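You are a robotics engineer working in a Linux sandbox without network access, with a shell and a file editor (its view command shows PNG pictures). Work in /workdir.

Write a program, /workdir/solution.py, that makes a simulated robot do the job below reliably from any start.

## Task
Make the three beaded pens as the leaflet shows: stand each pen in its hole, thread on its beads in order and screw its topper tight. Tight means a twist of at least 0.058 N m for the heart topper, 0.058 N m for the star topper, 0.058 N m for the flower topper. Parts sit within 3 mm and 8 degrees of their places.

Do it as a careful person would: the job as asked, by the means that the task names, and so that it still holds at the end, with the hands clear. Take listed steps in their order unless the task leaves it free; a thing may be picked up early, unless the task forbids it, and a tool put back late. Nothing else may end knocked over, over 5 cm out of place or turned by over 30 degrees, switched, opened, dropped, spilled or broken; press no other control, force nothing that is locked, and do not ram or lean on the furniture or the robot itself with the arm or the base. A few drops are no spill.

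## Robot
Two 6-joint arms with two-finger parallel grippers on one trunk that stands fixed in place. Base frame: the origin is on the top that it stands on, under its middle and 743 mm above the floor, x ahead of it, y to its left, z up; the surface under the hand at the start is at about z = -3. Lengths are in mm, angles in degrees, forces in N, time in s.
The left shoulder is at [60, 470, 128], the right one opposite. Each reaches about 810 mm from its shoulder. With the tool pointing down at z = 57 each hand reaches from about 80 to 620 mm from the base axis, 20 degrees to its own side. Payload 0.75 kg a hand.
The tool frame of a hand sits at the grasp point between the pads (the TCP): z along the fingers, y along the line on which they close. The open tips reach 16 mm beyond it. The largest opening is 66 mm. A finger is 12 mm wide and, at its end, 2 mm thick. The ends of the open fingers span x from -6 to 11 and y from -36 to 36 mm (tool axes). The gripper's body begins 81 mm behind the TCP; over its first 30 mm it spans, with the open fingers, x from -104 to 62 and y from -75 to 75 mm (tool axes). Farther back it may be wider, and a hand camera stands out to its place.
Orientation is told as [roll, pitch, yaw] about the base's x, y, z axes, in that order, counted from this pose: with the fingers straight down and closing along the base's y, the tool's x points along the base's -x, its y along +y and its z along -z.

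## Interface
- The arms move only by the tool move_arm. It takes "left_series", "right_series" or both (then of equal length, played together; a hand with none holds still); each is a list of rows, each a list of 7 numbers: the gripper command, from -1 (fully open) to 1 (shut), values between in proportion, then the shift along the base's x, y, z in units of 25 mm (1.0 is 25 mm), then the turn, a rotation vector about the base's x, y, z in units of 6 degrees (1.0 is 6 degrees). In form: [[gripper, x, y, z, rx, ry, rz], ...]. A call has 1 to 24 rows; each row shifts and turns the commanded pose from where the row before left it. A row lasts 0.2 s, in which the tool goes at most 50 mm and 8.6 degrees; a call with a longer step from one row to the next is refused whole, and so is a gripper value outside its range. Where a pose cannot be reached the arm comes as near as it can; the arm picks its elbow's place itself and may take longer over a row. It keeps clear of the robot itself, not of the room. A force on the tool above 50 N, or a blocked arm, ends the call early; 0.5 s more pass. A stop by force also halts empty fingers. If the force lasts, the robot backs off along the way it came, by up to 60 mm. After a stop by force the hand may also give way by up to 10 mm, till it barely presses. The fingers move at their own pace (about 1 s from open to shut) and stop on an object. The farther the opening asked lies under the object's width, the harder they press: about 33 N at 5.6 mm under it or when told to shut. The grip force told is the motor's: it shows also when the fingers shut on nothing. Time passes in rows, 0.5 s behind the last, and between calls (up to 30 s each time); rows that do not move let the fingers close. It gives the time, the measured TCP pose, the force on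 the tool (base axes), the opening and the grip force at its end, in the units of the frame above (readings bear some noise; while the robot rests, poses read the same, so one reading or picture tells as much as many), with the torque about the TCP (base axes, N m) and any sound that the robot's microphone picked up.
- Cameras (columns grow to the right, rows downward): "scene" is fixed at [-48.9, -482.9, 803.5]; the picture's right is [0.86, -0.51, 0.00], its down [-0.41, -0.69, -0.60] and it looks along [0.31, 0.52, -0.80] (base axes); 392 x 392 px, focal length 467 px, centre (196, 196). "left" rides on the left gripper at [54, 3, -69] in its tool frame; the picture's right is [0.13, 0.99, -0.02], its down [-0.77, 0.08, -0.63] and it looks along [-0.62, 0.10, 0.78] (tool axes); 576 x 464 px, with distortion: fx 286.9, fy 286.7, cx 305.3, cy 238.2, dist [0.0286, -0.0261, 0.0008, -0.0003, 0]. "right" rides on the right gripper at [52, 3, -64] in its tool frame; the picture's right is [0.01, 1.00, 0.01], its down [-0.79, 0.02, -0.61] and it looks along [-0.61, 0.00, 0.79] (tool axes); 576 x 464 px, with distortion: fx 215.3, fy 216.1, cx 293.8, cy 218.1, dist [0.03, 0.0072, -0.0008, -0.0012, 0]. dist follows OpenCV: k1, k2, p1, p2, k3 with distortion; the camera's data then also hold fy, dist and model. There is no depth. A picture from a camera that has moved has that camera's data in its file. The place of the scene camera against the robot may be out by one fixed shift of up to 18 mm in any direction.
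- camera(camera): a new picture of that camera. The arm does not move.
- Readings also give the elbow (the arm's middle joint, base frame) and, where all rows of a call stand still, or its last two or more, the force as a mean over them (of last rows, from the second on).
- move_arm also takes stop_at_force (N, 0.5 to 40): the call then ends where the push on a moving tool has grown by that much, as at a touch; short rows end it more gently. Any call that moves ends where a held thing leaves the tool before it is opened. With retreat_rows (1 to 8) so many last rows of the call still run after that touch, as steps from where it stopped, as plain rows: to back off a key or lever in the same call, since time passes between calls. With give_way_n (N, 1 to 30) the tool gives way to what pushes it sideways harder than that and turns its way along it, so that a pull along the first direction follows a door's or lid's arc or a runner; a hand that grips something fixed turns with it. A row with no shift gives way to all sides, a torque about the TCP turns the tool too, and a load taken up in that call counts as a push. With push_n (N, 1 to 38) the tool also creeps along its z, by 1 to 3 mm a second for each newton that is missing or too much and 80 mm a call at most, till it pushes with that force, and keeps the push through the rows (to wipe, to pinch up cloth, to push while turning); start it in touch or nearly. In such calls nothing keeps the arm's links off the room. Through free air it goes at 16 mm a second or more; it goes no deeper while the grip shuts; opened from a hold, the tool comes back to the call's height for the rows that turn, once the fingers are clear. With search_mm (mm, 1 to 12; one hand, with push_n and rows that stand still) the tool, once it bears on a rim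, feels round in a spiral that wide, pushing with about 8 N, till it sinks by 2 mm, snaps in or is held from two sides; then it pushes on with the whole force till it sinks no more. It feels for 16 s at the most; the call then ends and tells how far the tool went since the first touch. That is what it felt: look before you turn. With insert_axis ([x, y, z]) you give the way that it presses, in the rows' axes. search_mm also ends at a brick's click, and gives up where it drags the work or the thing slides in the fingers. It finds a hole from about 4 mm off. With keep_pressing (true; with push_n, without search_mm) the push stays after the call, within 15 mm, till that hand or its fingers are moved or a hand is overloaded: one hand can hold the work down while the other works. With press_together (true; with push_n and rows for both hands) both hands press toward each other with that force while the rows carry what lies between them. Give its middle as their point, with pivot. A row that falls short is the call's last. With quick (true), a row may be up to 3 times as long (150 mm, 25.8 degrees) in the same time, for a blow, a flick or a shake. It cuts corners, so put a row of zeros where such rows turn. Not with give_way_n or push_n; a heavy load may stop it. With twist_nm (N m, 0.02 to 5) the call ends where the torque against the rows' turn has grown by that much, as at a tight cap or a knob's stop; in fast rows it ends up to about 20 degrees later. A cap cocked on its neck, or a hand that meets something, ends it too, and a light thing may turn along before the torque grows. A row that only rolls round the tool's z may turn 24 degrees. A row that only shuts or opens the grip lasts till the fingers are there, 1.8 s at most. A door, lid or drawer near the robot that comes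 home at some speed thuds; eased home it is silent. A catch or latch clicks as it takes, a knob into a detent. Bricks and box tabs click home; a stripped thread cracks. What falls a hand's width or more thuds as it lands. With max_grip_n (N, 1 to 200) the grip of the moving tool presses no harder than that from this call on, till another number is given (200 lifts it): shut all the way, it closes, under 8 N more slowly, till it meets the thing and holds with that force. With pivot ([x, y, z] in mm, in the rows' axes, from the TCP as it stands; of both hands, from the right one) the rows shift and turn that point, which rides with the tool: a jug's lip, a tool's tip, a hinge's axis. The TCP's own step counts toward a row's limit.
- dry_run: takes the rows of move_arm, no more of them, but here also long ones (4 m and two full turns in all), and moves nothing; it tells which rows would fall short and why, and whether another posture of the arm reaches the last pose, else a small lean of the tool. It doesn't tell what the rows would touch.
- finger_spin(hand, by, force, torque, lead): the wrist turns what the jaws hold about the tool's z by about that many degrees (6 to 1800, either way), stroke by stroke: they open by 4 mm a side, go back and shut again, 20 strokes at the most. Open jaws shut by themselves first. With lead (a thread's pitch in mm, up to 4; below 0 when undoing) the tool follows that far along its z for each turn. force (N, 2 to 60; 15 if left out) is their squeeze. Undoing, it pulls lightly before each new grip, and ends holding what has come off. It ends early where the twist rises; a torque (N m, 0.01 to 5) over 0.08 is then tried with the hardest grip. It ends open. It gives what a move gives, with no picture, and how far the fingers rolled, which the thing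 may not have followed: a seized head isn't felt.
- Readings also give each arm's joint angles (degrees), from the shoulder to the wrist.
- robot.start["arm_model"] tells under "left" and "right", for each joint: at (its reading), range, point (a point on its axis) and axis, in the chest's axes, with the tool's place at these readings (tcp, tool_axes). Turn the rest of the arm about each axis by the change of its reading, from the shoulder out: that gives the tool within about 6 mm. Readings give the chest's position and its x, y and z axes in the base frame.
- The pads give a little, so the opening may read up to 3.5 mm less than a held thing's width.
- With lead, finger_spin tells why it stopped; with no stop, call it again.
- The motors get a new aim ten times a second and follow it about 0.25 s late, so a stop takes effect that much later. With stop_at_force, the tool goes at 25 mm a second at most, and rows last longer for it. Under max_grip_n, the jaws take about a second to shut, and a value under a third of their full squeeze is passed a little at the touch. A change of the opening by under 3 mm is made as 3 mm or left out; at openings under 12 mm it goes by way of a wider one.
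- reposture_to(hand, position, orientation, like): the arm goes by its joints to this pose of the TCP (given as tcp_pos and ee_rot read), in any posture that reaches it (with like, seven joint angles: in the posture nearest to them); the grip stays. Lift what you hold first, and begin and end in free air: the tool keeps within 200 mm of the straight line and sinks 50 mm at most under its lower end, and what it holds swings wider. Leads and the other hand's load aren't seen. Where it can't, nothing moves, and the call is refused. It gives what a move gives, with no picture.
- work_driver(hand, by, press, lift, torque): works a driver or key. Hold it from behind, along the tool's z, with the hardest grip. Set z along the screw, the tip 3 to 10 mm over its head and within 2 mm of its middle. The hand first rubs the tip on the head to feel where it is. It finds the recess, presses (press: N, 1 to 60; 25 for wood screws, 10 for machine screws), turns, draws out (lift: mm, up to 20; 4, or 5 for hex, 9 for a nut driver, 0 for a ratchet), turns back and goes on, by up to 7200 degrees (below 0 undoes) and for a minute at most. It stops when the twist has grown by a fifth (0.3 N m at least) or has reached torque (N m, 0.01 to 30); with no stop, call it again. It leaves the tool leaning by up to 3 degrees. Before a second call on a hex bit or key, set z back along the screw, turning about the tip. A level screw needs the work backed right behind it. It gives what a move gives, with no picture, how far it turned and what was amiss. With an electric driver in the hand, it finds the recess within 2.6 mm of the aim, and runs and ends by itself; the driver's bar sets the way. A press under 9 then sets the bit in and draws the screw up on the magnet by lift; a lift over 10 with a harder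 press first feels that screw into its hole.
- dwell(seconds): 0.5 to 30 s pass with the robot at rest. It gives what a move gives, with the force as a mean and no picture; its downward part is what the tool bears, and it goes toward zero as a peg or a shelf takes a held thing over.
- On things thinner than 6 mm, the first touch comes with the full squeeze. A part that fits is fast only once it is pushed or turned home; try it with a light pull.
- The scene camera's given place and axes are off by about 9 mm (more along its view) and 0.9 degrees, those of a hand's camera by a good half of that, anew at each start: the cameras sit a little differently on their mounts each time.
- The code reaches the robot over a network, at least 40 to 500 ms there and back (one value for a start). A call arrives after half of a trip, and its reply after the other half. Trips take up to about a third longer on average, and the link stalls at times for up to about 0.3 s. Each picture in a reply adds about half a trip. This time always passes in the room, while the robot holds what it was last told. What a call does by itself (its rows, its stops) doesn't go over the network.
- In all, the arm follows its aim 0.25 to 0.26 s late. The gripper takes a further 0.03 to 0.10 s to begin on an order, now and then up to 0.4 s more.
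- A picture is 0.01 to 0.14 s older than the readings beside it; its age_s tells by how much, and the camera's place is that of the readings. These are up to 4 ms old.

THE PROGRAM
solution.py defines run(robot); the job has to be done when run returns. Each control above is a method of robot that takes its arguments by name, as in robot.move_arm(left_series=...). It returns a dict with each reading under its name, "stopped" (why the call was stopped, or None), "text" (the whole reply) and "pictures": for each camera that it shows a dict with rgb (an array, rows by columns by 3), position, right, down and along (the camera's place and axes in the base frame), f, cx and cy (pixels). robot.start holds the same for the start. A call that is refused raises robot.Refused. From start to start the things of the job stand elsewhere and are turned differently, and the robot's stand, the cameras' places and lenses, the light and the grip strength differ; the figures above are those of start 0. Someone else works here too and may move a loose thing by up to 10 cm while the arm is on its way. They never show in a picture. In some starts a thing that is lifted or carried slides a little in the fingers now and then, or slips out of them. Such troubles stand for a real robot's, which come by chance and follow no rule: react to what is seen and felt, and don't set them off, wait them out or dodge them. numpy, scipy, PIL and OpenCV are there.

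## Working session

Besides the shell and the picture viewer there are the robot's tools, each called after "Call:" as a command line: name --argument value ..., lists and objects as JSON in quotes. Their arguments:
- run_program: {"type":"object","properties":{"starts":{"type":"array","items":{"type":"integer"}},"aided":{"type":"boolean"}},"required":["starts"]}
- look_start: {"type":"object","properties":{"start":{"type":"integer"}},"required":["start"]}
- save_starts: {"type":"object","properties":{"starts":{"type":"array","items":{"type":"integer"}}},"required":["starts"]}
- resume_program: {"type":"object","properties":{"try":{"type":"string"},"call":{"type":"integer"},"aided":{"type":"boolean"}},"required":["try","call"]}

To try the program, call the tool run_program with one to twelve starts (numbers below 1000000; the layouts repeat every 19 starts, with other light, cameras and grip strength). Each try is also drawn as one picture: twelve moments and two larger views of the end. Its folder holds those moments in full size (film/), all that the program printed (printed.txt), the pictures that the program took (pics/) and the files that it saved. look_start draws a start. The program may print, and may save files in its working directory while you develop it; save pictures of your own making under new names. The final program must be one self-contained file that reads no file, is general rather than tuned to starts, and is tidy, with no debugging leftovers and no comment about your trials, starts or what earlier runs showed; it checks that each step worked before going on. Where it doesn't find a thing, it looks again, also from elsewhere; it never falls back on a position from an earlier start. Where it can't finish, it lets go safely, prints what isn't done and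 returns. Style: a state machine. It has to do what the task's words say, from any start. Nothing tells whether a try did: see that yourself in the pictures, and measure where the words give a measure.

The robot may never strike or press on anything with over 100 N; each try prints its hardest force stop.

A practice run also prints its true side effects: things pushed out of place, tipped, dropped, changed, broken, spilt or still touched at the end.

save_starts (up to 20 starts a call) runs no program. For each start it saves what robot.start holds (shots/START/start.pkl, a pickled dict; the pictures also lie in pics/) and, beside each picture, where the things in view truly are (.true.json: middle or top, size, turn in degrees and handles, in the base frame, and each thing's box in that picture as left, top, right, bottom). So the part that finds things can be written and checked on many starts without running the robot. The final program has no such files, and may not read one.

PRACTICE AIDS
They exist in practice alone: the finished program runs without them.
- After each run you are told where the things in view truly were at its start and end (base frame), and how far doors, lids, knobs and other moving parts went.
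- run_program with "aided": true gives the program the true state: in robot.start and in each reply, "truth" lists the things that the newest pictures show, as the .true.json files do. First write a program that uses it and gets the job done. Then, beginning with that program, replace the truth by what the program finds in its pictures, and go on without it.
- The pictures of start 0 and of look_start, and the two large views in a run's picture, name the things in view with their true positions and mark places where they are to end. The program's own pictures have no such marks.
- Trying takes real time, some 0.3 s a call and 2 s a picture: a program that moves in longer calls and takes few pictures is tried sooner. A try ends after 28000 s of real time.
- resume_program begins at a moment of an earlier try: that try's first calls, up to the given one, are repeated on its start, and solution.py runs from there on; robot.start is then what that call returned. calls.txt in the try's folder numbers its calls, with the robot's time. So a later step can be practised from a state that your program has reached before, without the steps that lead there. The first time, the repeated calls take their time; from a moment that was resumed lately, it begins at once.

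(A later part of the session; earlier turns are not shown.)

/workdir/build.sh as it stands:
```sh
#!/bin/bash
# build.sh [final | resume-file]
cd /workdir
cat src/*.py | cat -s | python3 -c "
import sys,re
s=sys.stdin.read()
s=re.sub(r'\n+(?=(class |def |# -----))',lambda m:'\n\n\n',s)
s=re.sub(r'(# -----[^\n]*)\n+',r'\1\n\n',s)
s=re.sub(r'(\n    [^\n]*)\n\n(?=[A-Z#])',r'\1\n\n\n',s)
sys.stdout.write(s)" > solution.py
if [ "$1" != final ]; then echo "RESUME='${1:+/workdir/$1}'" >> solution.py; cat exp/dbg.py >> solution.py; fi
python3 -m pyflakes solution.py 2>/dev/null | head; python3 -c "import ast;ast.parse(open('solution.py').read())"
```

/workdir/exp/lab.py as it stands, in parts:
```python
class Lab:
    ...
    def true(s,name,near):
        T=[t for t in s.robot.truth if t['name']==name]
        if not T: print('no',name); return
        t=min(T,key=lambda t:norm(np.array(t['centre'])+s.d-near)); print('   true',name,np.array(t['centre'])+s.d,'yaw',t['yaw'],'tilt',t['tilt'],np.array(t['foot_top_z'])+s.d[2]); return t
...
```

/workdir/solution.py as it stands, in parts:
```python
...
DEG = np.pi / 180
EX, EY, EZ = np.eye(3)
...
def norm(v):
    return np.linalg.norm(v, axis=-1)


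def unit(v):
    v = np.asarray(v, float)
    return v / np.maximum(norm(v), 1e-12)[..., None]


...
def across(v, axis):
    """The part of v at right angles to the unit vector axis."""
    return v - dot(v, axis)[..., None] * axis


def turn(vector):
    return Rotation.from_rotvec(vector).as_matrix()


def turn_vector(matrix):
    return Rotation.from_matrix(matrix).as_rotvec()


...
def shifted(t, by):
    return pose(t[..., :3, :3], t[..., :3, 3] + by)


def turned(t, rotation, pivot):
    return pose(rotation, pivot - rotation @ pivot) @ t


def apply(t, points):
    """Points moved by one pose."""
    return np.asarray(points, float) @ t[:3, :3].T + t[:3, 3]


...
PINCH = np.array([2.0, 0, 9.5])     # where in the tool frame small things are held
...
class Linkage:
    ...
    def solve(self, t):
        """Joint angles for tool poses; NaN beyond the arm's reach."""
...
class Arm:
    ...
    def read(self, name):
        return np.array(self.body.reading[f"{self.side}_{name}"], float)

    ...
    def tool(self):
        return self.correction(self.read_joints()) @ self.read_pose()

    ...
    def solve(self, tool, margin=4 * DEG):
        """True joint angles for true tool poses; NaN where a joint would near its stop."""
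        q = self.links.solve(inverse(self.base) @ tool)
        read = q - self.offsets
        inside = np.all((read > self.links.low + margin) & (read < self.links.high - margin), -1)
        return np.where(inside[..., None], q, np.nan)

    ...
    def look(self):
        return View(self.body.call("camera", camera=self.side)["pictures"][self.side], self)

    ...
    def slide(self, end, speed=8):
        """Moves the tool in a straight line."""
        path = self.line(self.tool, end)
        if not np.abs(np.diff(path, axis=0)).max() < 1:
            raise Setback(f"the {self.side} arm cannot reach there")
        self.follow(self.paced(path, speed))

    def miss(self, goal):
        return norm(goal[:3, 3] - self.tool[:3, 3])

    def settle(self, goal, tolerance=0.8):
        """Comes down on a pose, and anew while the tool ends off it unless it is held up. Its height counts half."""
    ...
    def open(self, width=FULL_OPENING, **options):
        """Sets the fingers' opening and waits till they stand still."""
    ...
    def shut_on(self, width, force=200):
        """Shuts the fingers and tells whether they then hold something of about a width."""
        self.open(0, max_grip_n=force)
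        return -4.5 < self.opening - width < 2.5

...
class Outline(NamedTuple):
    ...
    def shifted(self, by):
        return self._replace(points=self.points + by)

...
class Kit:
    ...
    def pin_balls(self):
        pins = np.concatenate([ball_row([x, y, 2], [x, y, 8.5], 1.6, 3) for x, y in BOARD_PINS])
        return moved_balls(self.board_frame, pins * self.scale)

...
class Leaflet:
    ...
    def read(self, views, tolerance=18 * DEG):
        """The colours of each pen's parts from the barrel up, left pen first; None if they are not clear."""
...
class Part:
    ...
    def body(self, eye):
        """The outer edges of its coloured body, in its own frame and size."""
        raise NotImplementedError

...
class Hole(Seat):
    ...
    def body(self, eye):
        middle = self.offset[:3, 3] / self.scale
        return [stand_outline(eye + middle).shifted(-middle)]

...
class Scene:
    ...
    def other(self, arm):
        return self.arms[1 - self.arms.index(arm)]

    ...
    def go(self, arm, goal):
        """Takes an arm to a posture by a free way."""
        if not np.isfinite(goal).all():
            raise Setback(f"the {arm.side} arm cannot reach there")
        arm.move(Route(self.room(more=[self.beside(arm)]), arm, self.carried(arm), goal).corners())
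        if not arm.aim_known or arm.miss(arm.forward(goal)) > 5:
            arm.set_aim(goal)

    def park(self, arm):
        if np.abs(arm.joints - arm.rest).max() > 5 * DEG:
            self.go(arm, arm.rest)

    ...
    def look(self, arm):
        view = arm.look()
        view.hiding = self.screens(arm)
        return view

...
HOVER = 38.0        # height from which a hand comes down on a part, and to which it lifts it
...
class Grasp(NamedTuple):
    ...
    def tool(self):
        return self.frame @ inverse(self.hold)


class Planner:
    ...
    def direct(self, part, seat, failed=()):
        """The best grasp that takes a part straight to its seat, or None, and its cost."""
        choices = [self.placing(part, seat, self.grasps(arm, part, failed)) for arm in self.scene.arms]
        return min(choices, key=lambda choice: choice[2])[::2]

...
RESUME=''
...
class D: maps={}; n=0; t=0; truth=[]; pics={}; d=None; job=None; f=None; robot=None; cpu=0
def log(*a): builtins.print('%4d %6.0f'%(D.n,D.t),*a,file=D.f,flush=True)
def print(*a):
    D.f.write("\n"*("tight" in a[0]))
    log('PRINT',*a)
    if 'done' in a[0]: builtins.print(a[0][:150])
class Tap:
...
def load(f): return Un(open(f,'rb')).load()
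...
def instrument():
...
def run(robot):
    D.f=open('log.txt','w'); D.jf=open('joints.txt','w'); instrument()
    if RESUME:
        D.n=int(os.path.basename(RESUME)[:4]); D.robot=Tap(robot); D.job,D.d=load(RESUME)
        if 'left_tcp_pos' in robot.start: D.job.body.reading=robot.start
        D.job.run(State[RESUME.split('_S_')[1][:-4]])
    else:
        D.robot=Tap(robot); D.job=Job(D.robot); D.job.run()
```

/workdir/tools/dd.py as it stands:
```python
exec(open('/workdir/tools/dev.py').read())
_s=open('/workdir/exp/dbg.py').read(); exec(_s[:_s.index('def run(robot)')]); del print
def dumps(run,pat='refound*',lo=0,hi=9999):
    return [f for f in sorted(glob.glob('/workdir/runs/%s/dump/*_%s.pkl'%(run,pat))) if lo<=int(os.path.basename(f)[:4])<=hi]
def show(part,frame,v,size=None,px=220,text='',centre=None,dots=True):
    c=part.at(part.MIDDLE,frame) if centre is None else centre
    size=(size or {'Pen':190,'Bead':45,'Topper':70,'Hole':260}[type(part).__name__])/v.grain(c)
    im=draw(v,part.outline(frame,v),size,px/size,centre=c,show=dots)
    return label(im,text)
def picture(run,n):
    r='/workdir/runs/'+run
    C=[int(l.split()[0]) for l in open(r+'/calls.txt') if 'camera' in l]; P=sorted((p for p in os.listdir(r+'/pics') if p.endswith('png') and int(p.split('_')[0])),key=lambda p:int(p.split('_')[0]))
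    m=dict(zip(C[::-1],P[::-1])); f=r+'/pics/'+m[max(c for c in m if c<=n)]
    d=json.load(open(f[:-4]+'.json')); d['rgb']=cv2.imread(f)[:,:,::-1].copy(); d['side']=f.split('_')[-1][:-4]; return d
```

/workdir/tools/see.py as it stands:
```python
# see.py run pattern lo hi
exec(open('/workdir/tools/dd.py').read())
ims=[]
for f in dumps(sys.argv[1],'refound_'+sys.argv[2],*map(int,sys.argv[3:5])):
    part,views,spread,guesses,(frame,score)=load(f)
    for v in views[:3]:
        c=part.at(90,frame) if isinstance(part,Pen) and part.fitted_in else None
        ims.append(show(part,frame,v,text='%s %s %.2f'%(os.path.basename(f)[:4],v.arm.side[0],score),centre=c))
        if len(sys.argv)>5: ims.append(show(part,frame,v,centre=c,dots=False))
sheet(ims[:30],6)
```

Call:
run_program --starts '[31,32,33,34,35,36,37,8,9,20]' --aided true

```text
start 31: the program ran to its end; ended at 2035 s after 923 calls; force stops 0; side effects: none; picture: runs/026_start31/film.png
truly, at the start (base frame, mm): pink pen middle [281.0, 217.0, 19.0], turned -88.0 degrees; white bead middle [238.0, -96.0, 15.0], turned -64.0 degrees; red bead middle [363.0, -290.0, 3.0], turned 26.0 degrees; pink bead middle [160.0, -98.0, 3.0], turned -70.0 degrees; purple pen middle [282.0, 165.0, 19.0], turned -88.0 degrees; blue bead middle [252.0, -159.0, 15.0], turned -96.0 degrees; white bead middle [456.0, -210.0, 3.0], turned -32.0 degrees; purple bead middle [166.0, -255.0, 3.0], turned -81.0 degrees; teal pen middle [279.0, 268.0, 19.0], turned -88.0 degrees; yellow bead middle [407.0, -112.0, 15.0], turned -69.0 degrees; teal bead middle [144.0, -113.0, 3.0], turned -126.0 degrees; white bead middle [266.0, -226.0, 15.0], turned 179.0 degrees; heart topper middle [221.0, -25.0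, 12.0], turned -176.0 degrees; star topper middle [155.0, 127.0, 0.0], turned -139.0 degrees; flower topper middle [124.0, -13.0, 0.0], turned 102.0 degrees; pen stand middle [312.0, 18.0, 26.0], turned -88.0 degrees
truly, at the end (base frame, mm): pink pen middle [310.0, 85.0, 81.0], turned 140.0 degrees; white bead middle [310.0, 86.0, 100.0], turned -44.0 degrees; red bead middle [310.0, 87.0, 117.0], turned -125.0 degrees; pink bead middle [310.0, 87.0, 135.0], turned -11.0 degrees; purple pen middle [311.0, 17.0, 81.0], turned 27.0 degrees; blue bead middle [310.0, 17.0, 100.0], turned 172.0 degrees; white bead middle [311.0, -51.0, 135.0], turned 2.0 degrees; purple bead middle [309.0, 17.0, 135.0], turned -122.0 degrees; teal pen middle [313.0, -50.0, 81.0], turned 58.0 degrees; yellow bead middle [312.0, -50.0, 100.0], turned -136.0 degrees; teal bead middle [311.0, -50.0, 117.0], turned 163.0 degrees; white bead middle [310.0, 17.0, 117.0], turned 112.0 degrees; heart topper middle [310.0, 87.0, 160.0], turned -89.0 degrees; star topper middle [309.0, 16.0, 161.0], turned -88.0 degrees; flower topper middle [311.0, -52.0, 161.0], turned 92.0 degrees; teal t-shirt middle [378.0, 530.0, 29.0], its own corners (two of the hem, then the upper outer ends) [[297.0, 532.0, -4.0], [372.0, 553.0, -5.0], [397.0, 432.0, -5.0], [315.0, 601.0, -3.0]], the middle of its top edge [471.0, 480.0, -4.0], 17% lying open
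all three pens are done

start 32: the program ran to its end; ended at 2205 s after 1047 calls; force stops 0; side effects: none; picture: runs/026_start32/film.png
truly, at the start (base frame, mm): pink pen middle [301.0, 97.0, 19.0], turned -89.0 degrees; white bead middle [182.0, -347.0, 4.0], turned -160.0 degrees; red bead middle [457.0, -361.0, 4.0], turned -95.0 degrees; pink bead middle [193.0, -108.0, 4.0], turned 0.0 degrees; purple pen middle [302.0, 47.0, 19.0], turned -89.0 degrees; blue bead middle [185.0, -208.0, 4.0], turned 1.0 degrees; white bead middle [409.0, -44.0, 15.0], turned 66.0 degrees; purple bead middle [156.0, -113.0, 4.0], turned 169.0 degrees; teal pen middle [300.0, 147.0, 19.0], turned -89.0 degrees; yellow bead middle [453.0, -177.0, 4.0], turned 93.0 degrees; teal bead middle [200.0, -274.0, 4.0], turned 7.0 degrees; white bead middle [297.0, -278.0, 15.0], turned 36.0 degrees; heart topper middle [137.0, -147.0, 1.0], turned -2.0 degrees; star topper middle [157.0, 46.0, 1.0], turned 134.0 degrees; flower topper middle [262.0, -115.0, 12.0], turned 170.0 degrees; pen stand middle [331.0, -95.0, 26.0], turned -89.0 degrees
truly, at the end (base frame, mm): pink pen middle [329.0, -30.0, 79.0], turned 29.0 degrees; white bead middle [327.0, -95.0, 114.0], turned -81.0 degrees; red bead middle [329.0, -29.0, 114.0], turned -154.0 degrees; pink bead middle [329.0, -29.0, 131.0], turned -71.0 degrees; purple pen middle [328.0, -95.0, 79.0], turned -117.0 degrees; blue bead middle [328.0, -95.0, 97.0], turned 113.0 degrees; white bead middle [331.0, -162.0, 131.0], turned -127.0 degrees; purple bead middle [327.0, -95.0, 131.0], turned -86.0 degrees; teal pen middle [330.0, -161.0, 79.0], turned -33.0 degrees; yellow bead middle [330.0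, -161.0, 97.0], turned 156.0 degrees; teal bead middle [331.0, -161.0, 114.0], turned 156.0 degrees; white bead middle [329.0, -29.0, 97.0], turned 14.0 degrees; heart topper middle [328.0, -28.0, 155.0], turned 90.0 degrees; star topper middle [326.0, -94.0, 156.0], turned -89.0 degrees; flower topper middle [332.0, -163.0, 156.0], turned 92.0 degrees; blue towel middle [422.0, -580.0, 20.0], its own corners [[337.0, -530.0, -2.0], [406.0, -673.0, -2.0], [359.0, -668.0, 33.0], [526.0, -451.0, -2.0]], 25% lying open
all three pens are done

start 33: the program ran to its end; ended at 2417 s after 1108 calls; force stops 0; side effects: none; picture: runs/026_start33/film.png
truly, at the start (base frame, mm): pink pen middle [283.0, 235.0, 23.0], turned -94.0 degrees; white bead middle [110.0, -85.0, 7.0], turned -139.0 degrees; red bead middle [400.0, -216.0, 7.0], turned -1.0 degrees; pink bead middle [148.0, -142.0, 7.0], turned 33.0 degrees; teal pen middle [286.0, 286.0, 23.0], turned -94.0 degrees; blue bead middle [195.0, 23.0, 18.0], turned 46.0 degrees; white bead middle [354.0, -185.0, 18.0], turned 60.0 degrees; teal bead middle [281.0, -298.0, 7.0], turned 138.0 degrees; purple pen middle [280.0, 184.0, 23.0], turned -94.0 degrees; yellow bead middle [425.0, 21.0, 7.0], turned 33.0 degrees; purple bead middle [156.0, -193.0, 7.0], turned 29.0 degrees; white bead middle [190.0, -168.0, 18.0], turned -113.0 degrees; heart topper middle [272.0, -180.0, 15.0], turned -82.0 degrees; star topper middle [77.0, 148.0, 4.0], turned -60.0 degrees; flower topper middle [120.0, -28.0, 4.0], turned 111.0 degrees; pen stand middle [296.0, 36.0, 30.0], turned -94.0 degrees
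truly, at the end (base frame, mm): pink pen middle [289.0, 97.0, 84.0], turned -171.0 degrees; white bead middle [290.0, 97.0, 103.0], turned 1.0 degrees; red bead middle [290.0, 97.0, 120.0], turned 158.0 degrees; pink bead middle [291.0, 97.0, 137.0], turned 162.0 degrees; teal pen middle [288.0, 33.0, 84.0], turned 97.0 degrees; blue bead middle [289.0, 33.0, 103.0], turned 12.0 degrees; white bead middle [285.0, -36.0, 137.0], turned 74.0 degrees; teal bead middle [290.0, 34.0, 137.0], turned -154.0 degrees; purple pen middle [286.0, -34.0, 84.0], turned 133.0 degrees; yellow bead middle [286.0, -35.0, 103.0], turned 124.0 degrees; purple bead middle [285.0, -36.0, 120.0], turned 72.0 degrees; white bead middle [290.0, 34.0, 120.0], turned -104.0 degrees; heart topper middle [291.0, 97.0, 162.0], turned -95.0 degrees; star topper middle [291.0, 34.0, 163.0], turned 91.0 degrees; flower topper middle [285.0, -37.0, 163.0], turned -90.0 degrees; blue towel middle [344.0, -456.0, 23.0], its own corners [[265.0, -399.0, 1.0], [321.0, -547.0, 1.0], [274.0, -537.0, 36.0], [460.0, -336.0, 1.0]], 25% lying open
all three pens are done

start 34: the program ran to its end; ended at 1868 s after 968 calls; force stops 0; side effects: none; picture: runs/026_start34/film.png
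truly, at the start (base frame, mm): pink pen middle [227.0, 187.0, 17.0], turned -85.0 degrees; white bead middle [247.0, -280.0, 12.0], turned -56.0 degrees; red bead middle [426.0, -301.0, 0.0], turned 132.0 degrees; pink bead middle [110.0, -40.0, 0.0], turned 78.0 degrees; teal pen middle [223.0, 238.0, 17.0], turned -85.0 degrees; blue bead middle [194.0, -222.0, 12.0], turned -140.0 degrees; white bead middle [376.0, -142.0, 12.0], turned 99.0 degrees; teal bead middle [289.0, -209.0, 12.0], turned -73.0 degrees; purple pen middle [232.0, 135.0, 17.0], turned -85.0 degrees; yellow bead middle [415.0, -199.0, 0.0], turned -76.0 degrees; purple bead middle [294.0, -249.0, 12.0], turned -84.0 degrees; white bead middle [103.0, -141.0, 0.0], turned 12.0 degrees; heart topper middle [197.0, -132.0, 9.0], turned 8.0 degrees; star topper middle [99.0, 120.0, -3.0], turned 44.0 degrees; flower topper middle [212.0, -181.0, 9.0], turned -91.0 degrees; pen stand middle [271.0, -11.0, 24.0], turned -85.0 degrees
truly, at the end (base frame, mm): pink pen middle [264.0, 53.0, 78.0], turned 117.0 degrees; white bead middle [278.0, -82.0, 133.0], turned -12.0 degrees; red bead middle [265.0, 53.0, 116.0], turned 179.0 degrees; pink bead middle [264.0, 54.0, 133.0], turned 82.0 degrees; teal pen middle [271.0, -14.0, 78.0], turned -13.0 degrees; blue bead middle [271.0, -14.0, 98.0], turned 112.0 degrees; white bead middle [264.0, 53.0, 98.0], turned 143.0 degrees; teal bead middle [272.0, -13.0, 133.0], turned -171.0 degrees; purple pen middle [277.0, -81.0, 78.0], turned 98.0 degrees; yellow bead middle [277.0, -81.0, 98.0], turned -60.0 degrees; purple bead middle [277.0, -82.0, 116.0], turned -159.0 degrees; white bead middle [271.0, -13.0, 116.0], turned -116.0 degrees;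 heart topper middle [264.0, 55.0, 158.0], turned 94.0 degrees; star topper middle [273.0, -12.0, 159.0], turned 95.0 degrees; flower topper middle [279.0, -82.0, 159.0], turned 97.0 degrees; teal t-shirt middle [305.0, 504.0, 27.0], its own corners (two of the hem, then the upper outer ends) [[224.0, 501.0, -7.0], [298.0, 526.0, -7.0], [330.0, 407.0, -7.0], [238.0, 571.0, -6.0]], the middle of its top edge [401.0, 459.0, -7.0], 17% lying open
all three pens are done

start 35: the program ran to its end; ended at 2062 s after 1022 calls; force stops 0; side effects: none; picture: runs/026_start35/film.png
truly, at the start (base frame, mm): pink pen middle [281.0, 198.0, 20.0], turned -91.0 degrees; white bead middle [130.0, -135.0, 4.0], turned 109.0 degrees; red bead middle [354.0, -319.0, 4.0], turned -14.0 degrees; pink bead middle [182.0, -238.0, 4.0], turned 40.0 degrees; teal pen middle [281.0, 250.0, 20.0], turned -91.0 degrees; blue bead middle [313.0, -134.0, 15.0], turned -179.0 degrees; white bead middle [406.0, -115.0, 15.0], turned 179.0 degrees; teal bead middle [243.0, -218.0, 15.0], turned 147.0 degrees; purple pen middle [280.0, 146.0, 20.0], turned -91.0 degrees; yellow bead middle [427.0, -84.0, 4.0], turned -178.0 degrees; purple bead middle [174.0, -56.0, 4.0], turned -49.0 degrees; white bead middle [172.0, -112.0, 4.0], turned 15.0 degrees; heart topper middle [244.0, -29.0, 12.0], turned -112.0 degrees; star topper middle [174.0, 88.0, 1.0], turned 126.0 degrees; flower topper middle [198.0, -177.0, 12.0], turned -12.0 degrees; pen stand middle [305.0, -4.0, 27.0], turned -91.0 degrees
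truly, at the end (base frame, mm): pink pen middle [295.0, 57.0, 82.0], turned -46.0 degrees; white bead middle [297.0, -76.0, 137.0], turned -167.0 degrees; red bead middle [296.0, 57.0, 119.0], turned 100.0 degrees; pink bead middle [297.0, 57.0, 137.0], turned -44.0 degrees; teal pen middle [296.0, -12.0, 82.0], turned 17.0 degrees; blue bead middle [296.0, -12.0, 101.0], turned 69.0 degrees; white bead middle [296.0, 57.0, 101.0], turned 61.0 degrees; teal bead middle [296.0, -13.0, 137.0], turned 37.0 degrees; purple pen middle [298.0, -76.0, 82.0], turned -132.0 degrees; yellow bead middle [297.0, -76.0, 101.0], turned 172.0 degrees; purple bead middle [297.0, -76.0, 119.0], turned 68.0 degrees; white bead middle [296.0, -13.0, 119.0], turned -77.0 degrees; heart topper middle [298.0, 57.0, 162.0], turned -91.0 degrees; star topper middle [296.0, -14.0, 163.0], turned 92.0 degrees; flower topper middle [296.0, -76.0, 163.0], turned 94.0 degrees; blue towel middle [379.0, -492.0, 20.0], its own corners [[296.0, -439.0, -2.0], [360.0, -584.0, -2.0], [313.0, -577.0, 33.0], [488.0, -366.0, -2.0]], 25% lying open
all three pens are done

start 36: the program ran to its end; ended at 2142 s after 1005 calls; force stops 0; side effects: none; picture: runs/026_start36/film.png
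truly, at the start (base frame, mm): pink pen middle [272.0, 167.0, 19.0], turned -93.0 degrees; white bead middle [164.0, -322.0, 13.0], turned -113.0 degrees; red bead middle [376.0, -311.0, 13.0], turned 85.0 degrees; pink bead middle [240.0, -373.0, 1.0], turned 11.0 degrees; teal pen middle [275.0, 222.0, 19.0], turned -93.0 degrees; blue bead middle [180.0, -60.0, 13.0], turned 25.0 degrees; white bead middle [346.0, -148.0, 13.0], turned 168.0 degrees; teal bead middle [255.0, -309.0, 13.0], turned -115.0 degrees; purple pen middle [269.0, 112.0, 19.0], turned -93.0 degrees; yellow bead middle [289.0, -232.0, 13.0], turned 38.0 degrees; purple bead middle [135.0, -71.0, 1.0], turned -36.0 degrees; white bead middle [137.0, -167.0, 1.0], turned 140.0 degrees; heart topper middle [202.0, -142.0, 10.0], turned 53.0 degrees; star topper middle [74.0, 85.0, -2.0], turned -4.0 degrees; flower topper middle [45.0, -257.0, -2.0], turned 19.0 degrees; teal t-shirt middle [396.0, 458.0, 27.0], its own corners (two of the hem, then the upper outer ends) [[316.0, 467.0, -7.0], [392.0, 481.0, -7.0], [407.0, 359.0, -7.0], [340.0, 534.0, -6.0]], the middle of its top edge [485.0, 400.0, -7.0], 17% lying open
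truly, at the end (base frame, mm): pink pen middle [292.0, 22.0, 84.0], turned 93.0 degrees; white bead middle [282.0, -119.0, 142.0], turned -173.0 degrees; red bead middle [291.0, 23.0, 123.0], turned 85.0 degrees; pink bead middle [290.0, 23.0, 142.0], turned 50.0 degrees; teal pen middle [290.0, -51.0, 84.0], turned -65.0 degrees; blue bead middle [290.0, -52.0, 104.0], turned 50.0 degrees; white bead middle [291.0, 23.0, 104.0], turned 9.0 degrees; teal bead middle [291.0, -53.0, 142.0], turned -43.0 degrees; purple pen middle [284.0, -119.0, 84.0], turned 88.0 degrees; yellow bead middle [284.0, -119.0, 104.0], turned -82.0 degrees; purple bead middle [283.0, -118.0, 123.0], turned 174.0 degrees; white bead middle [291.0, -52.0, 123.0], turned -162.0 degrees; heart topper middle [289.0, 23.0, 168.0], turned -92.0 degrees; star topper middle [291.0, -54.0, 170.0], turned -92.0 degrees; flower topper middle [282.0, -118.0, 170.0], turned -93.0 degrees; blue towel middle [339.0, -538.0, 17.0], its own corners [[259.0, -482.0, -5.0], [317.0, -629.0, -5.0], [270.0, -620.0, 30.0], [454.0, -417.0, -5.0]], 25% lying open
all three pens are done

start 37: the program ran to its end; ended at 2080 s after 1003 calls; force stops 0; side effects: none; picture: runs/026_start37/film.png
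truly, at the start (base frame, mm): pink pen middle [301.0, 256.0, 25.0], turned -96.0 degrees; white bead middle [182.0, -113.0, 20.0], turned 24.0 degrees; red bead middle [368.0, -293.0, 8.0], turned -170.0 degrees; pink bead middle [136.0, -50.0, 7.0], turned -63.0 degrees; purple pen middle [295.0, 201.0, 25.0], turned -96.0 degrees; blue bead middle [261.0, -92.0, 20.0], turned 93.0 degrees; white bead middle [424.0, -135.0, 7.0], turned -144.0 degrees; purple bead middle [260.0, -280.0, 7.0], turned 6.0 degrees; teal pen middle [307.0, 311.0, 25.0], turned -96.0 degrees; yellow bead middle [367.0, -134.0, 20.0], turned -76.0 degrees; teal bead middle [259.0, -164.0, 20.0], turned 2.0 degrees; white bead middle [108.0, -151.0, 7.0], turned 134.0 degrees; heart topper middle [200.0, -157.0, 17.0], turned -76.0 degrees; star topper middle [126.0, 115.0, 4.0], turned 20.0 degrees; flower topper middle [179.0, -9.0, 13.0], turned -34.0 degrees; pen stand middle [306.0, 41.0, 32.0], turned -96.0 degrees
truly, at the end (base frame, mm): pink pen middle [311.0, 107.0, 90.0], turned 137.0 degrees; white bead middle [312.0, 107.0, 111.0], turned 60.0 degrees; red bead middle [313.0, 108.0, 130.0], turned -120.0 degrees; pink bead middle [313.0, 108.0, 148.0], turned -10.0 degrees; purple pen middle [304.0, 37.0, 90.0], turned -63.0 degrees; blue bead middle [305.0, 38.0, 111.0], turned -124.0 degrees; white bead middle [305.0, 38.0, 130.0], turned 92.0 degrees; purple bead middle [306.0, 38.0, 148.0], turned -19.0 degrees; teal pen middle [296.0, -35.0, 90.0], turned 87.0 degrees; yellow bead middle [296.0, -36.0, 111.0], turned -159.0 degrees; teal bead middle [296.0, -37.0, 130.0], turned 9.0 degrees; white bead middle [296.0, -37.0, 148.0], turned 127.0 degrees; heart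 topper middle [314.0, 108.0, 175.0], turned -97.0 degrees; star topper middle [307.0, 38.0, 176.0], turned -95.0 degrees; flower topper middle [297.0, -38.0, 176.0], turned -95.0 degrees; blue towel middle [331.0, -452.0, 23.0], its own corners [[254.0, -392.0, 1.0], [304.0, -542.0, 1.0], [257.0, -530.0, 36.0], [452.0, -337.0, 1.0]], 25% lying open
all three pens are done

start 8: the program ran to its end; ended at 2189 s after 1049 calls; force stops 0; side effects: none; picture: runs/026_start8/film.png
truly, at the start (base frame, mm): pink pen middle [295.0, 208.0, 22.0], turned -89.0 degrees; white bead middle [145.0, -68.0, 4.0], turned -57.0 degrees; red bead middle [460.0, -308.0, 5.0], turned -120.0 degrees; pink bead middle [188.0, -211.0, 4.0], turned 1.0 degrees; teal pen middle [295.0, 265.0, 22.0], turned -89.0 degrees; blue bead middle [218.0, -257.0, 17.0], turned 28.0 degrees; white bead middle [460.0, -5.0, 4.0], turned 156.0 degrees; teal bead middle [327.0, -272.0, 17.0], turned 137.0 degrees; purple pen middle [296.0, 150.0, 22.0], turned -89.0 degrees; yellow bead middle [415.0, -196.0, 17.0], turned -89.0 degrees; purple bead middle [194.0, -127.0, 4.0], turned 0.0 degrees; white bead middle [188.0, -46.0, 4.0], turned -109.0 degrees; heart topper middle [265.0, -220.0, 14.0], turned -169.0 degrees; star topper middle [105.0, 67.0, 1.0], turned 28.0 degrees; flower topper middle [252.0, -123.0, 14.0], turned 139.0 degrees; pen stand middle [326.0, -14.0, 30.0], turned -89.0 degrees
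truly, at the end (base frame, mm): pink pen middle [327.0, 55.0, 91.0], turned 66.0 degrees; white bead middle [329.0, -94.0, 151.0], turned -87.0 degrees; red bead middle [327.0, 54.0, 132.0], turned 39.0 degrees; pink bead middle [328.0, 54.0, 151.0], turned -157.0 degrees; teal pen middle [326.0, -19.0, 91.0], turned 155.0 degrees; blue bead middle [326.0, -19.0, 112.0], turned -94.0 degrees; white bead middle [327.0, 55.0, 112.0], turned 53.0 degrees; teal bead middle [325.0, -20.0, 151.0], turned 12.0 degrees; purple pen middle [328.0, -92.0, 91.0], turned -140.0 degrees; yellow bead middle [328.0, -93.0, 112.0], turned -43.0 degrees; purple bead middle [329.0, -94.0, 131.0], turned 44.0 degrees; white bead middle [326.0, -19.0, 132.0], turned 89.0 degrees; heart topper middle [328.0, 54.0, 179.0], turned -89.0 degrees; star topper middle [325.0, -21.0, 180.0], turned 91.0 degrees; flower topper middle [329.0, -95.0, 180.0], turned -88.0 degrees; teal t-shirt middle [401.0, 496.0, 30.0], its own corners (two of the hem, then the upper outer ends) [[320.0, 500.0, -4.0], [396.0, 519.0, -4.0], [418.0, 398.0, -5.0], [339.0, 569.0, -3.0]], the middle of its top edge [493.0, 444.0, -4.0], 17% lying open
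all three pens are done

start 9: the program ran to its end; ended at 2025 s after 1014 calls; force stops 0; side effects: none; picture: runs/026_start9/film.png
truly, at the start (base frame, mm): pink pen middle [284.0, 238.0, 18.0], turned -89.0 degrees; white bead middle [152.0, -26.0, 1.0], turned -115.0 degrees; red bead middle [429.0, -258.0, 13.0], turned -42.0 degrees; pink bead middle [326.0, -279.0, 1.0], turned -129.0 degrees; teal pen middle [283.0, 292.0, 18.0], turned -89.0 degrees; blue bead middle [287.0, -191.0, 13.0], turned 129.0 degrees; white bead middle [427.0, -109.0, 13.0], turned 137.0 degrees; teal bead middle [190.0, -212.0, 1.0], turned -12.0 degrees; purple pen middle [286.0, 184.0, 18.0], turned -89.0 degrees; yellow bead middle [422.0, 116.0, 13.0], turned -14.0 degrees; purple bead middle [242.0, -32.0, 14.0], turned -96.0 degrees; white bead middle [164.0, -107.0, 1.0], turned 83.0 degrees; heart topper middle [234.0, -77.0, 10.0], turned -77.0 degrees; star topper middle [140.0, 95.0, -2.0], turned 19.0 degrees; flower topper middle [106.0, 5.0, -2.0], turned -19.0 degrees; pen stand middle [317.0, 29.0, 25.0], turned -89.0 degrees
truly, at the end (base frame, mm): pink pen middle [305.0, 99.0, 82.0], turned 51.0 degrees; white bead middle [305.0, 97.0, 103.0], turned -139.0 degrees; red bead middle [305.0, 97.0, 121.0], turned 117.0 degrees; pink bead middle [305.0, 97.0, 139.0], turned 152.0 degrees; teal pen middle [306.0, 29.0, 82.0], turned -65.0 degrees; blue bead middle [307.0, 29.0, 103.0], turned -173.0 degrees; white bead middle [307.0, 29.0, 121.0], turned -35.0 degrees; teal bead middle [307.0, 28.0, 139.0], turned 61.0 degrees; purple pen middle [308.0, -38.0, 82.0], turned -101.0 degrees; yellow bead middle [309.0,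 -37.0, 103.0], turned -16.0 degrees; purple bead middle [247.0, -20.0, 13.0], turned -65.0 degrees; white bead middle [164.0, -107.0, 1.0], turned 83.0 degrees; heart topper middle [305.0, 96.0, 166.0], turned 91.0 degrees; star topper middle [306.0, 27.0, 167.0], turned 90.0 degrees; flower topper middle [106.0, 5.0, -2.0], turned -19.0 degrees; blue towel middle [409.0, -456.0, 17.0], its own corners [[324.0, -406.0, -5.0], [394.0, -549.0, -5.0], [346.0, -544.0, 30.0], [513.0, -326.0, -5.0]], 25% lying open
not done: fit the purple bead, fit the white bead, fit the flower topper, tighten the flower topper, turn the flower topper to the front

start 20: the program ran to its end; ended at 1999 s after 985 calls; force stops 0; side effects: none; picture: runs/026_start20/film.png
truly, at the start (base frame, mm): pink pen middle [292.0, 136.0, 22.0], turned -92.0 degrees; white bead middle [253.0, -327.0, 17.0], turned -100.0 degrees; red bead middle [419.0, -313.0, 6.0], turned 88.0 degrees; pink bead middle [132.0, -160.0, 6.0], turned -117.0 degrees; purple pen middle [290.0, 86.0, 22.0], turned -92.0 degrees; blue bead middle [295.0, -380.0, 6.0], turned -69.0 degrees; white bead middle [444.0, -232.0, 6.0], turned -9.0 degrees; purple bead middle [207.0, -185.0, 17.0], turned 53.0 degrees; teal pen middle [294.0, 187.0, 22.0], turned -92.0 degrees; yellow bead middle [376.0, -55.0, 17.0], turned 96.0 degrees; teal bead middle [245.0, -172.0, 17.0], turned 33.0 degrees; white bead middle [251.0, -72.0, 17.0], turned -158.0 degrees; heart topper middle [133.0, -95.0, 3.0], turned -171.0 degrees; star topper middle [80.0, 32.0, 3.0], turned -166.0 degrees; flower topper middle [181.0, -300.0, 3.0], turned -21.0 degrees; pen stand middle [311.0, -60.0, 29.0], turned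 -92.0 degrees
truly, at the end (base frame, mm): pink pen middle [309.0, 2.0, 82.0], turned 88.0 degrees; white bead middle [309.0, -130.0, 135.0], turned -37.0 degrees; red bead middle [309.0, 3.0, 118.0], turned 81.0 degrees; pink bead middle [309.0, 3.0, 135.0], turned -137.0 degrees; purple pen middle [307.0, -65.0, 82.0], turned 142.0 degrees; blue bead middle [307.0, -66.0, 101.0], turned -11.0 degrees; white bead middle [307.0, -67.0, 118.0], turned 167.0 degrees; purple bead middle [306.0, -67.0, 135.0], turned 75.0 degrees; teal pen middle [308.0, -129.0, 82.0], turned -74.0 degrees; yellow bead middle [308.0, -130.0, 101.0], turned -129.0 degrees; teal bead middle [309.0, -129.0, 118.0], turned 53.0 degrees; white bead middle [309.0, 3.0, 101.0], turned 150.0 degrees; heart topper middle [309.0, 3.0, 160.0], turned -92.0 degrees; star topper middle [306.0, -68.0, 161.0], turned 90.0 degrees; flower topper middle [310.0, -130.0, 161.0], turned 89.0 degrees; teal t-shirt middle [407.0, 447.0, 32.0], its own corners (two of the hem, then the upper outer ends) [[326.0, 454.0, -1.0], [403.0, 470.0, -2.0], [420.0, 348.0, -2.0], [349.0, 522.0, 0.0]], the middle of its top edge [497.0, 391.0, -1.0], 17% lying open
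all three pens are done
```

```bash
cd /workdir; cat tools/pr.sh; for k in 31 32 33 34 35 36 37 8 9 20; do echo "== $k"; grep -h -E "PRINT|Error|reply" runs/026_start$k/log.txt | grep -v "all three" | sed 's/.*PRINT the \(.*\) topper is tight at \(.*\) N m/\1 \2/' | cut -c1-110 | awk '{printf "%s; ", $0} END {print ""}' | sed 's/  */ /g; s/PRINT //g' | cut -c1-900; done
```

```text
#!/bin/bash
# compact list of setbacks of a run
for d in /workdir/runs/$1_start*; do echo "== $(basename $d) $(grep -o 'cpu.*' $d/log.txt | tail -1)"; grep -a -E "PRINT|reply|Traceback" $d/log.txt | sed -E 's/^.* ([0-9]+) +[0-9]+ +(PRINT|reply)/\1/; s/^ *([0-9]+) +[0-9]+ +(PRINT|reply)/\1/; s/ the / /g' | cut -c1-${2:-110} | awk '{n=$1;$1="";if(!($0 in c)){o[++k]=$0;f[$0]=n};c[$0]++}END{for(i=1;i<=k;i++)print f[o[i]] o[i] (c[o[i]]>1?" x" c[o[i]]:"")}'; done
== 31
flower 0.14; star 0.13; heart 0.12; 
== 32
 287 576 take: the white bead is no longer where it was; 293 590 locate: the white bead is no longer where it was; 382 774 take: the fingers do not get down to the white bead; flower 0.11; star 0.11; heart 0.10; 
== 33
 419 875 check: the white bead is not in its place; 425 891 locate: the white bead is no longer where it was; 527 1123 take: the fingers do not get down to the white bead; flower 0.12; star 0.11; heart 0.12; 1091 2368 face: the right arm finds no free way; 
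== 34
flower 0.12; star 0.12; heart 0.13; 
== 35
flower 0.11; 710 1418 take: the star topper is no longer where it was; 716 1433 locate: the star topper is no longer where it was; star 0.11; heart 0.11; 
== 36
 419 871 take: the fingers do not get down to the white bead; 441 920 take: the fingers do not get down to the white bead; 462 963 take: the fingers do not get down to the white bead; flower 0.15; star 0.15; heart 0.14; 
== 37
flower 0.12; star 0.13; heart 0.10; 
== 8
flower 0.13; star 0.13; heart 0.13; 1023 2123 face: the right arm finds no free way; 1025 2127 face: the right arm finds no free way; 1027 2131 face: the right arm finds no free way; 1029 2136 face: the right arm finds no free way; 1031 2140 face: the right arm finds no free way; 
== 9
 293 555 take: the purple bead does not come free; 311 594 take: the purple bead does not come free; 335 642 take: the purple bead does not come free; 355 684 take: the purple bead does not come free; 373 722 take: the purple bead does not come free; 393 768 take: the purple bead does not come free; 412 806 take: the purple bead does not come free; 430 847 take: the purple bead does not come free; 450 895 take: the purple bead does not come free; 465 922 take: the purple bead does not come free; 483 961 take: the purple bead does not come free; 502 997 take: the purple bead does not come free; 519 1029 take: the purple bead does not come free; 527 1043 locate: the purple bead is no longer where it was; 601 1162 check: the stand is not where it was; star 0.12; heart 0.13; 1014 2025 not done: fit the purple bead, fit the white bead, fit the flower topper, tighten the flower; 
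== 20
 392 774 locate: the white bead is no longer where it was; flower 0.10; star 0.11; heart 0.11; 962 1941 face: the right arm finds no free way; 964 1946 face: the right arm finds no free way; 966 1950 face: the right arm finds no free way; 968 1955 face: the right arm finds no free way; 
```

View /workdir/runs/026_start35/film.png

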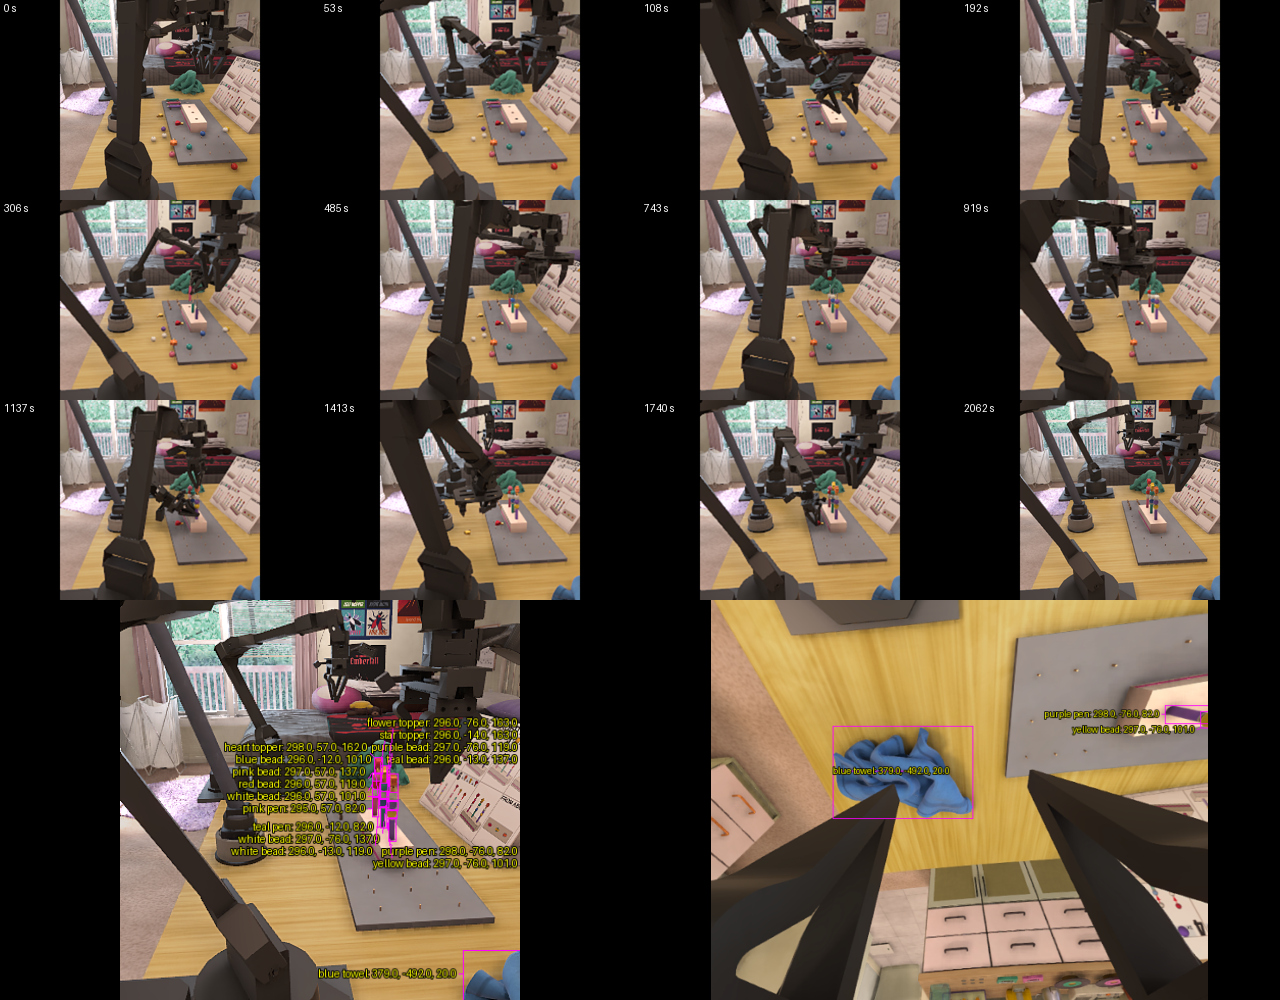

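```bash
cd /workdir && sed -n '/LOCATE purple bead/,/^ 61[0-9]/p' runs/026_start9/log.txt | grep -E "grasp|PRINT|shut|stand" | cut -c1-170 | sed 's/  */ /g' | grep -v "come free"; python3 tools/see.py 026_start9 purple_bead 270 365 1
```

```text
 284 537 grasp right cost 0.5 z [ 0.3 0.2 -0.9] y [-0.4 0.9 0. ] open 35 [239.3 -34.2 12.7] tilt 0 | err [-0.4 -0.5 0.4] tilt 4
 300 567 grasp left cost 1.3 z [ 0.5 -0.1 -0.9] y [ 0.1 1. -0. ] open 35 [238.8 -35.2 13.2] tilt 0 | err [-0.9 0.5 0.9] tilt 4
 319 608 grasp right cost 0.3 z [ 0.1 0.3 -0.9] y [-0.9 0.3 -0. ] open 35 [235.6 -32.9 13.1] tilt 0 | err [-1.1 0.7 0.8] tilt 4
 342 655 grasp left cost 1.0 z [ 0.3 -0.3 -0.9] y [0.7 0.7 0. ] open 35 [235.3 -34.5 13.5] tilt 0 | err [-0.4 0.1 1.2] tilt 4
 362 696 grasp right cost 2.0 z [-0.1 0.1 -1. ] y [-0.5 -0.9 0. ] open 35 [233.1 -33.4 13.9] tilt 0 | err [-0.5 0.2 0.6] tilt 4
 382 744 grasp left cost 2.2 z [ 0.2 -0.5 -0.8] y [0.9 0.4 0. ] open 35 [233.3 -33.7 14.4] tilt 0 | err [-0.3 -0.1 1.1] tilt 5
 400 780 grasp right cost 3.1 z [ 0.2 0.3 -0.9] y [-0.9 -0.2 -0.2] open 35 [230.5 -32.1 14.1] tilt 0 | err [-1.1 0.6 0.8] tilt 5
 420 823 grasp right cost 2.7 z [-0.1 -0. -1. ] y [ 0.3 -1. 0. ] open 35 [230.5 -34. 14.7] tilt 0 | err [-0.2 -0.3 0.5] tilt 5
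 439 868 grasp left cost 3.6 z [ 0.1 -0.4 -0.9] y [ 0.9 -0.3 0.2] open 35 [229.9 -34.2 14.9] tilt 0 | err [-0.8 0.5 0.6] tilt 7
 457 908 grasp left cost 4.6 z [ 0.3 -0.3 -0.9] y [ 0.3 0.9 -0.2] open 35 [228.8 -33.4 14.9] tilt 0 | err [-0.9 0.2 0.6] tilt 6
 472 935 grasp right cost 4.7 z [-0.2 0.2 -1. ] y [-0.7 -0.7 0. ] open 35 [226.3 -31.5 15.1] tilt 0 | err [-0.4 0.1 0.8] tilt 6
 492 979 grasp right cost 4.7 z [ 0.1 0.2 -1. ] y [0.4 0.9 0.2] open 35 [226. -32.7 15.2] tilt 0 | err [-0.7 -0.1 0.9] tilt 7
 509 1010 grasp right cost 5.9 z [ 0.4 0. -0.9] y [-0.6 0.8 -0.2] open 35 [225.7 -32.6 15.5] tilt 0 | err [-0.9 0. 1.2] tilt 7
 527 1043 PRINT locate: the purple bead is no longer where it was
 532 1056 grasp right cost 4.6 z [-0.2 -0.3 -0.9] y [ 0.9 -0.4 -0. ] open 35 [ 413.2 -110.8 10.7] tilt 0 | err [-0.5 -0.2 0.4] tilt 0
 601 1162 refound stand 0.38 
 601 1162 PRINT check: the stand is not where it was
 605 1171 refound stand 0.85 
 609 1194 refound stand 0.79 
```

View /workdir/tmp/m.png

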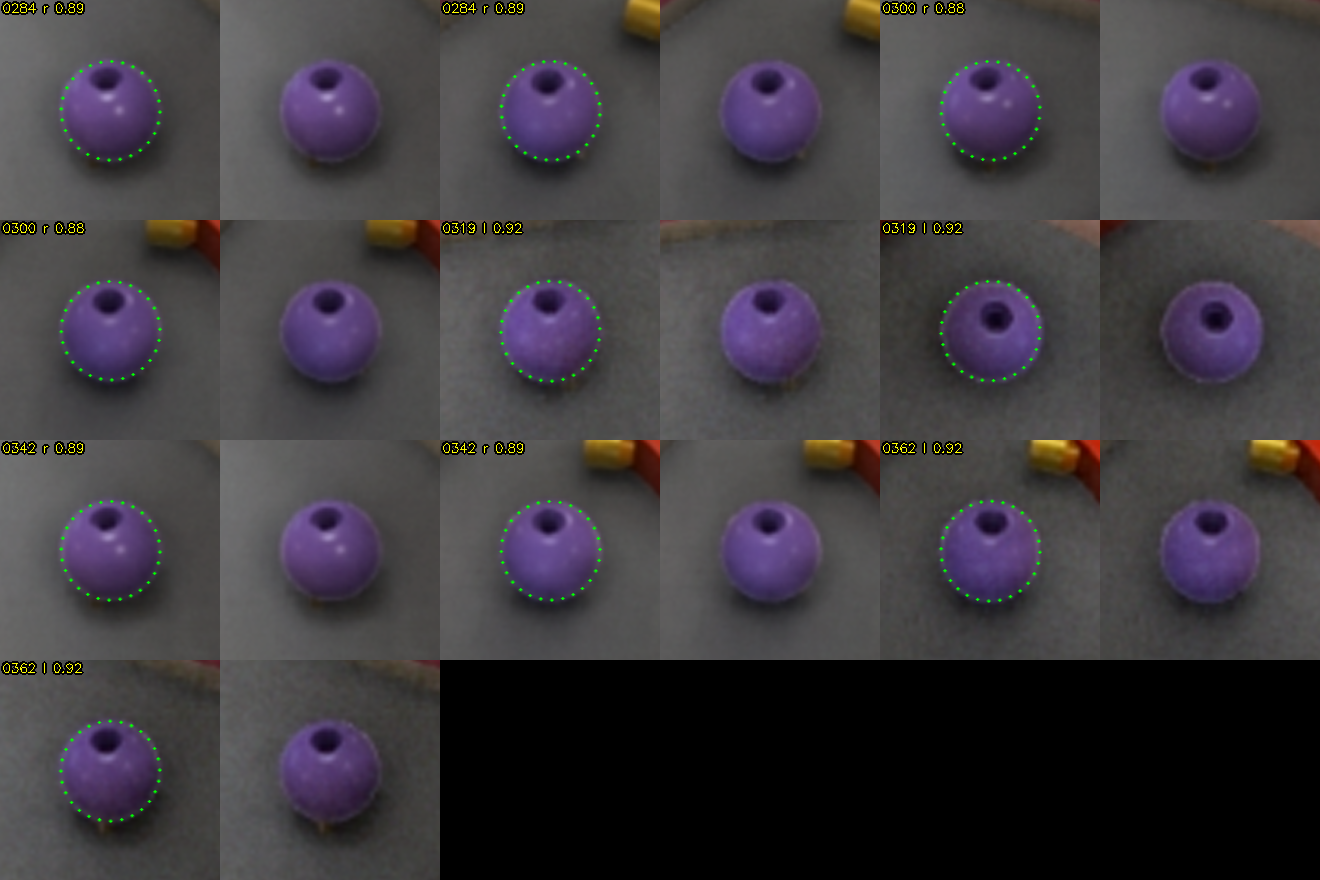

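```bash
cd /workdir && cat > tmp/t6.py <<'E'
import json,glob,numpy as np
for k in (1,20,39,0,19,38):
    T=json.load(open(glob.glob('/workdir/shots/%d/pics/*scene.true.json'%k)[0])); T=T if isinstance(T,list) else list(T.values())[0]
    print(k,[(t['name'],t.get('centre')) for t in T if t['name'] in('red bead','heart topper','pen stand')])
E
python3 tmp/t6.py; ls runs/026_start9/dump | grep -E "^02(8|9)"; ./build.sh runs/026_start9/dump/0284_S_TAKE.pkl; cat > exp/x.py <<'E'

def begin(robot):
    D.f=open('log.txt','w'); D.jf=open('joints.txt','w'); instrument()
    D.n=int(os.path.basename(RESUME)[:4]); D.robot=Tap(robot); D.job,D.d=load(RESUME)
    if 'left_tcp_pos' in robot.start: D.job.body.reading=robot.start
    return D.job
def gripped(job):
    scene,part=job.scene,job.part
    grasp,_=job.planner.direct(part,job.build.seat); arm=grasp.arm
    scene.park(scene.other(arm)); arm.open(grasp.opening); scene.go(arm,arm.solve(shifted(grasp.tool,HOVER*EZ)))
    arm.settle(grasp.tool); arm.shut_on(grasp.width); return arm,grasp
def report(arm,tool,what):
    arm.look(); T={t['name']:t for t in D.truth}; t=T.get(str(D.job.part),{})
    log(what,'tool',apply(arm.tool,PINCH)-apply(tool,PINCH),'rot',turn_vector(arm.tool[:3,:3]@tool[:3,:3].T)/DEG,'F',arm.read('force'),'w',arm.opening,t.get('centre'),t.get('tilt'),T.get('pen stand',{}).get('centre'))
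E
cat exp/x.py >> solution.py; cat >> solution.py <<'E'
def run(robot):
    job=begin(robot); arm,grasp=gripped(job); tool=grasp.tool; part=job.part
    P=job.scene.kit.pin_balls(); p=P[norm(P[:,:3]-part.middle).argmin(),:3]; log('pin',p-part.middle)
    c=apply(tool,PINCH); report(arm,tool,'grip')
    y=unit(across(tool[:3,1],EZ))
    for name,ax in (('z',EZ),('x',np.cross(y,EZ)),('y',y)):
        for a in (25,-25,0):
            arm.slide(shifted(turned(tool,turn(ax*a*DEG),c),4*EZ),20); report(arm,tool,name+str(a))
        arm.slide(shifted(tool,14*EZ),4); report(arm,tool,'lift')
        if arm.miss(tool)>9: break
        arm.slide(tool,4)
E
```

```text
0284_S_TAKE.pkl
0284_refound_purple_bead.pkl
0293_S_RECOVER.pkl
0295_S_LOCATE.pklTraceback (most recent call last):
  File "/workdir/tmp/t6.py", line 4, in <module>
    print(k,[(t['name'],t.get('centre')) for t in T if t['name'] in('red bead','heart topper','pen stand')])
                                                  ^
TypeError: 'float' object is not iterable
```

Call:
resume_program --try "026_start9" --call 284 --aided true

```text
start 9: the program ran to its end; ended at 579 s after 24 calls; force stops 0; side effects: bead purple is still touched; picture: runs/027_start9/film.png
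truly, at the start (base frame, mm): pink pen middle [284.0, 238.0, 18.0], turned -89.0 degrees; white bead middle [152.0, -26.0, 1.0], turned -115.0 degrees; red bead middle [429.0, -258.0, 13.0], turned -42.0 degrees; pink bead middle [326.0, -279.0, 1.0], turned -129.0 degrees; teal pen middle [283.0, 292.0, 18.0], turned -89.0 degrees; blue bead middle [287.0, -191.0, 13.0], turned 129.0 degrees; white bead middle [427.0, -109.0, 13.0], turned 137.0 degrees; teal bead middle [190.0, -212.0, 1.0], turned -12.0 degrees; purple pen middle [286.0, 184.0, 18.0], turned -89.0 degrees; yellow bead middle [422.0, 116.0, 13.0], turned -14.0 degrees; purple bead middle [242.0, -32.0, 14.0], turned -96.0 degrees; white bead middle [164.0, -107.0, 1.0], turned 83.0 degrees; heart topper middle [234.0, -77.0, 10.0], turned -77.0 degrees; star topper middle [140.0, 95.0, -2.0], turned 19.0 degrees; flower topper middle [106.0, 5.0, -2.0], turned -19.0 degrees; pen stand middle [317.0, 29.0, 25.0], turned -89.0 degrees
truly, at the end (base frame, mm): pink pen middle [315.0, 97.0, 82.0], turned 101.0 degrees; white bead middle [315.0, 96.0, 103.0], turned -88.0 degrees; red bead middle [429.0, -258.0, 13.0], turned -42.0 degrees; pink bead middle [326.0, -279.0, 1.0], turned -129.0 degrees; teal pen middle [318.0, 29.0, 82.0], turned -69.0 degrees; blue bead middle [318.0, 29.0, 103.0], turned -177.0 degrees; white bead middle [427.0, -109.0, 13.0], turned 137.0 degrees; purple pen middle [320.0, -40.0, 82.0], turned -100.0 degrees; yellow bead middle [321.0, -39.0, 103.0], turned -15.0 degrees; purple bead middle [240.0, -33.0, 26.0], turned -108.0 degrees; white bead middle [164.0, -107.0, 1.0], turned 83.0 degrees; heart topper middle [234.0, -77.0, 10.0], turned -77.0 degrees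; star topper middle [140.0, 95.0, -2.0], turned 19.0 degrees; flower topper middle [106.0, 5.0, -2.0], turned -19.0 degrees; pen stand middle [317.0, 29.0, 25.0], turned -88.0 degrees; pen kit board middle [317.0, 29.0, 4.0], turned -88.0 degrees
```

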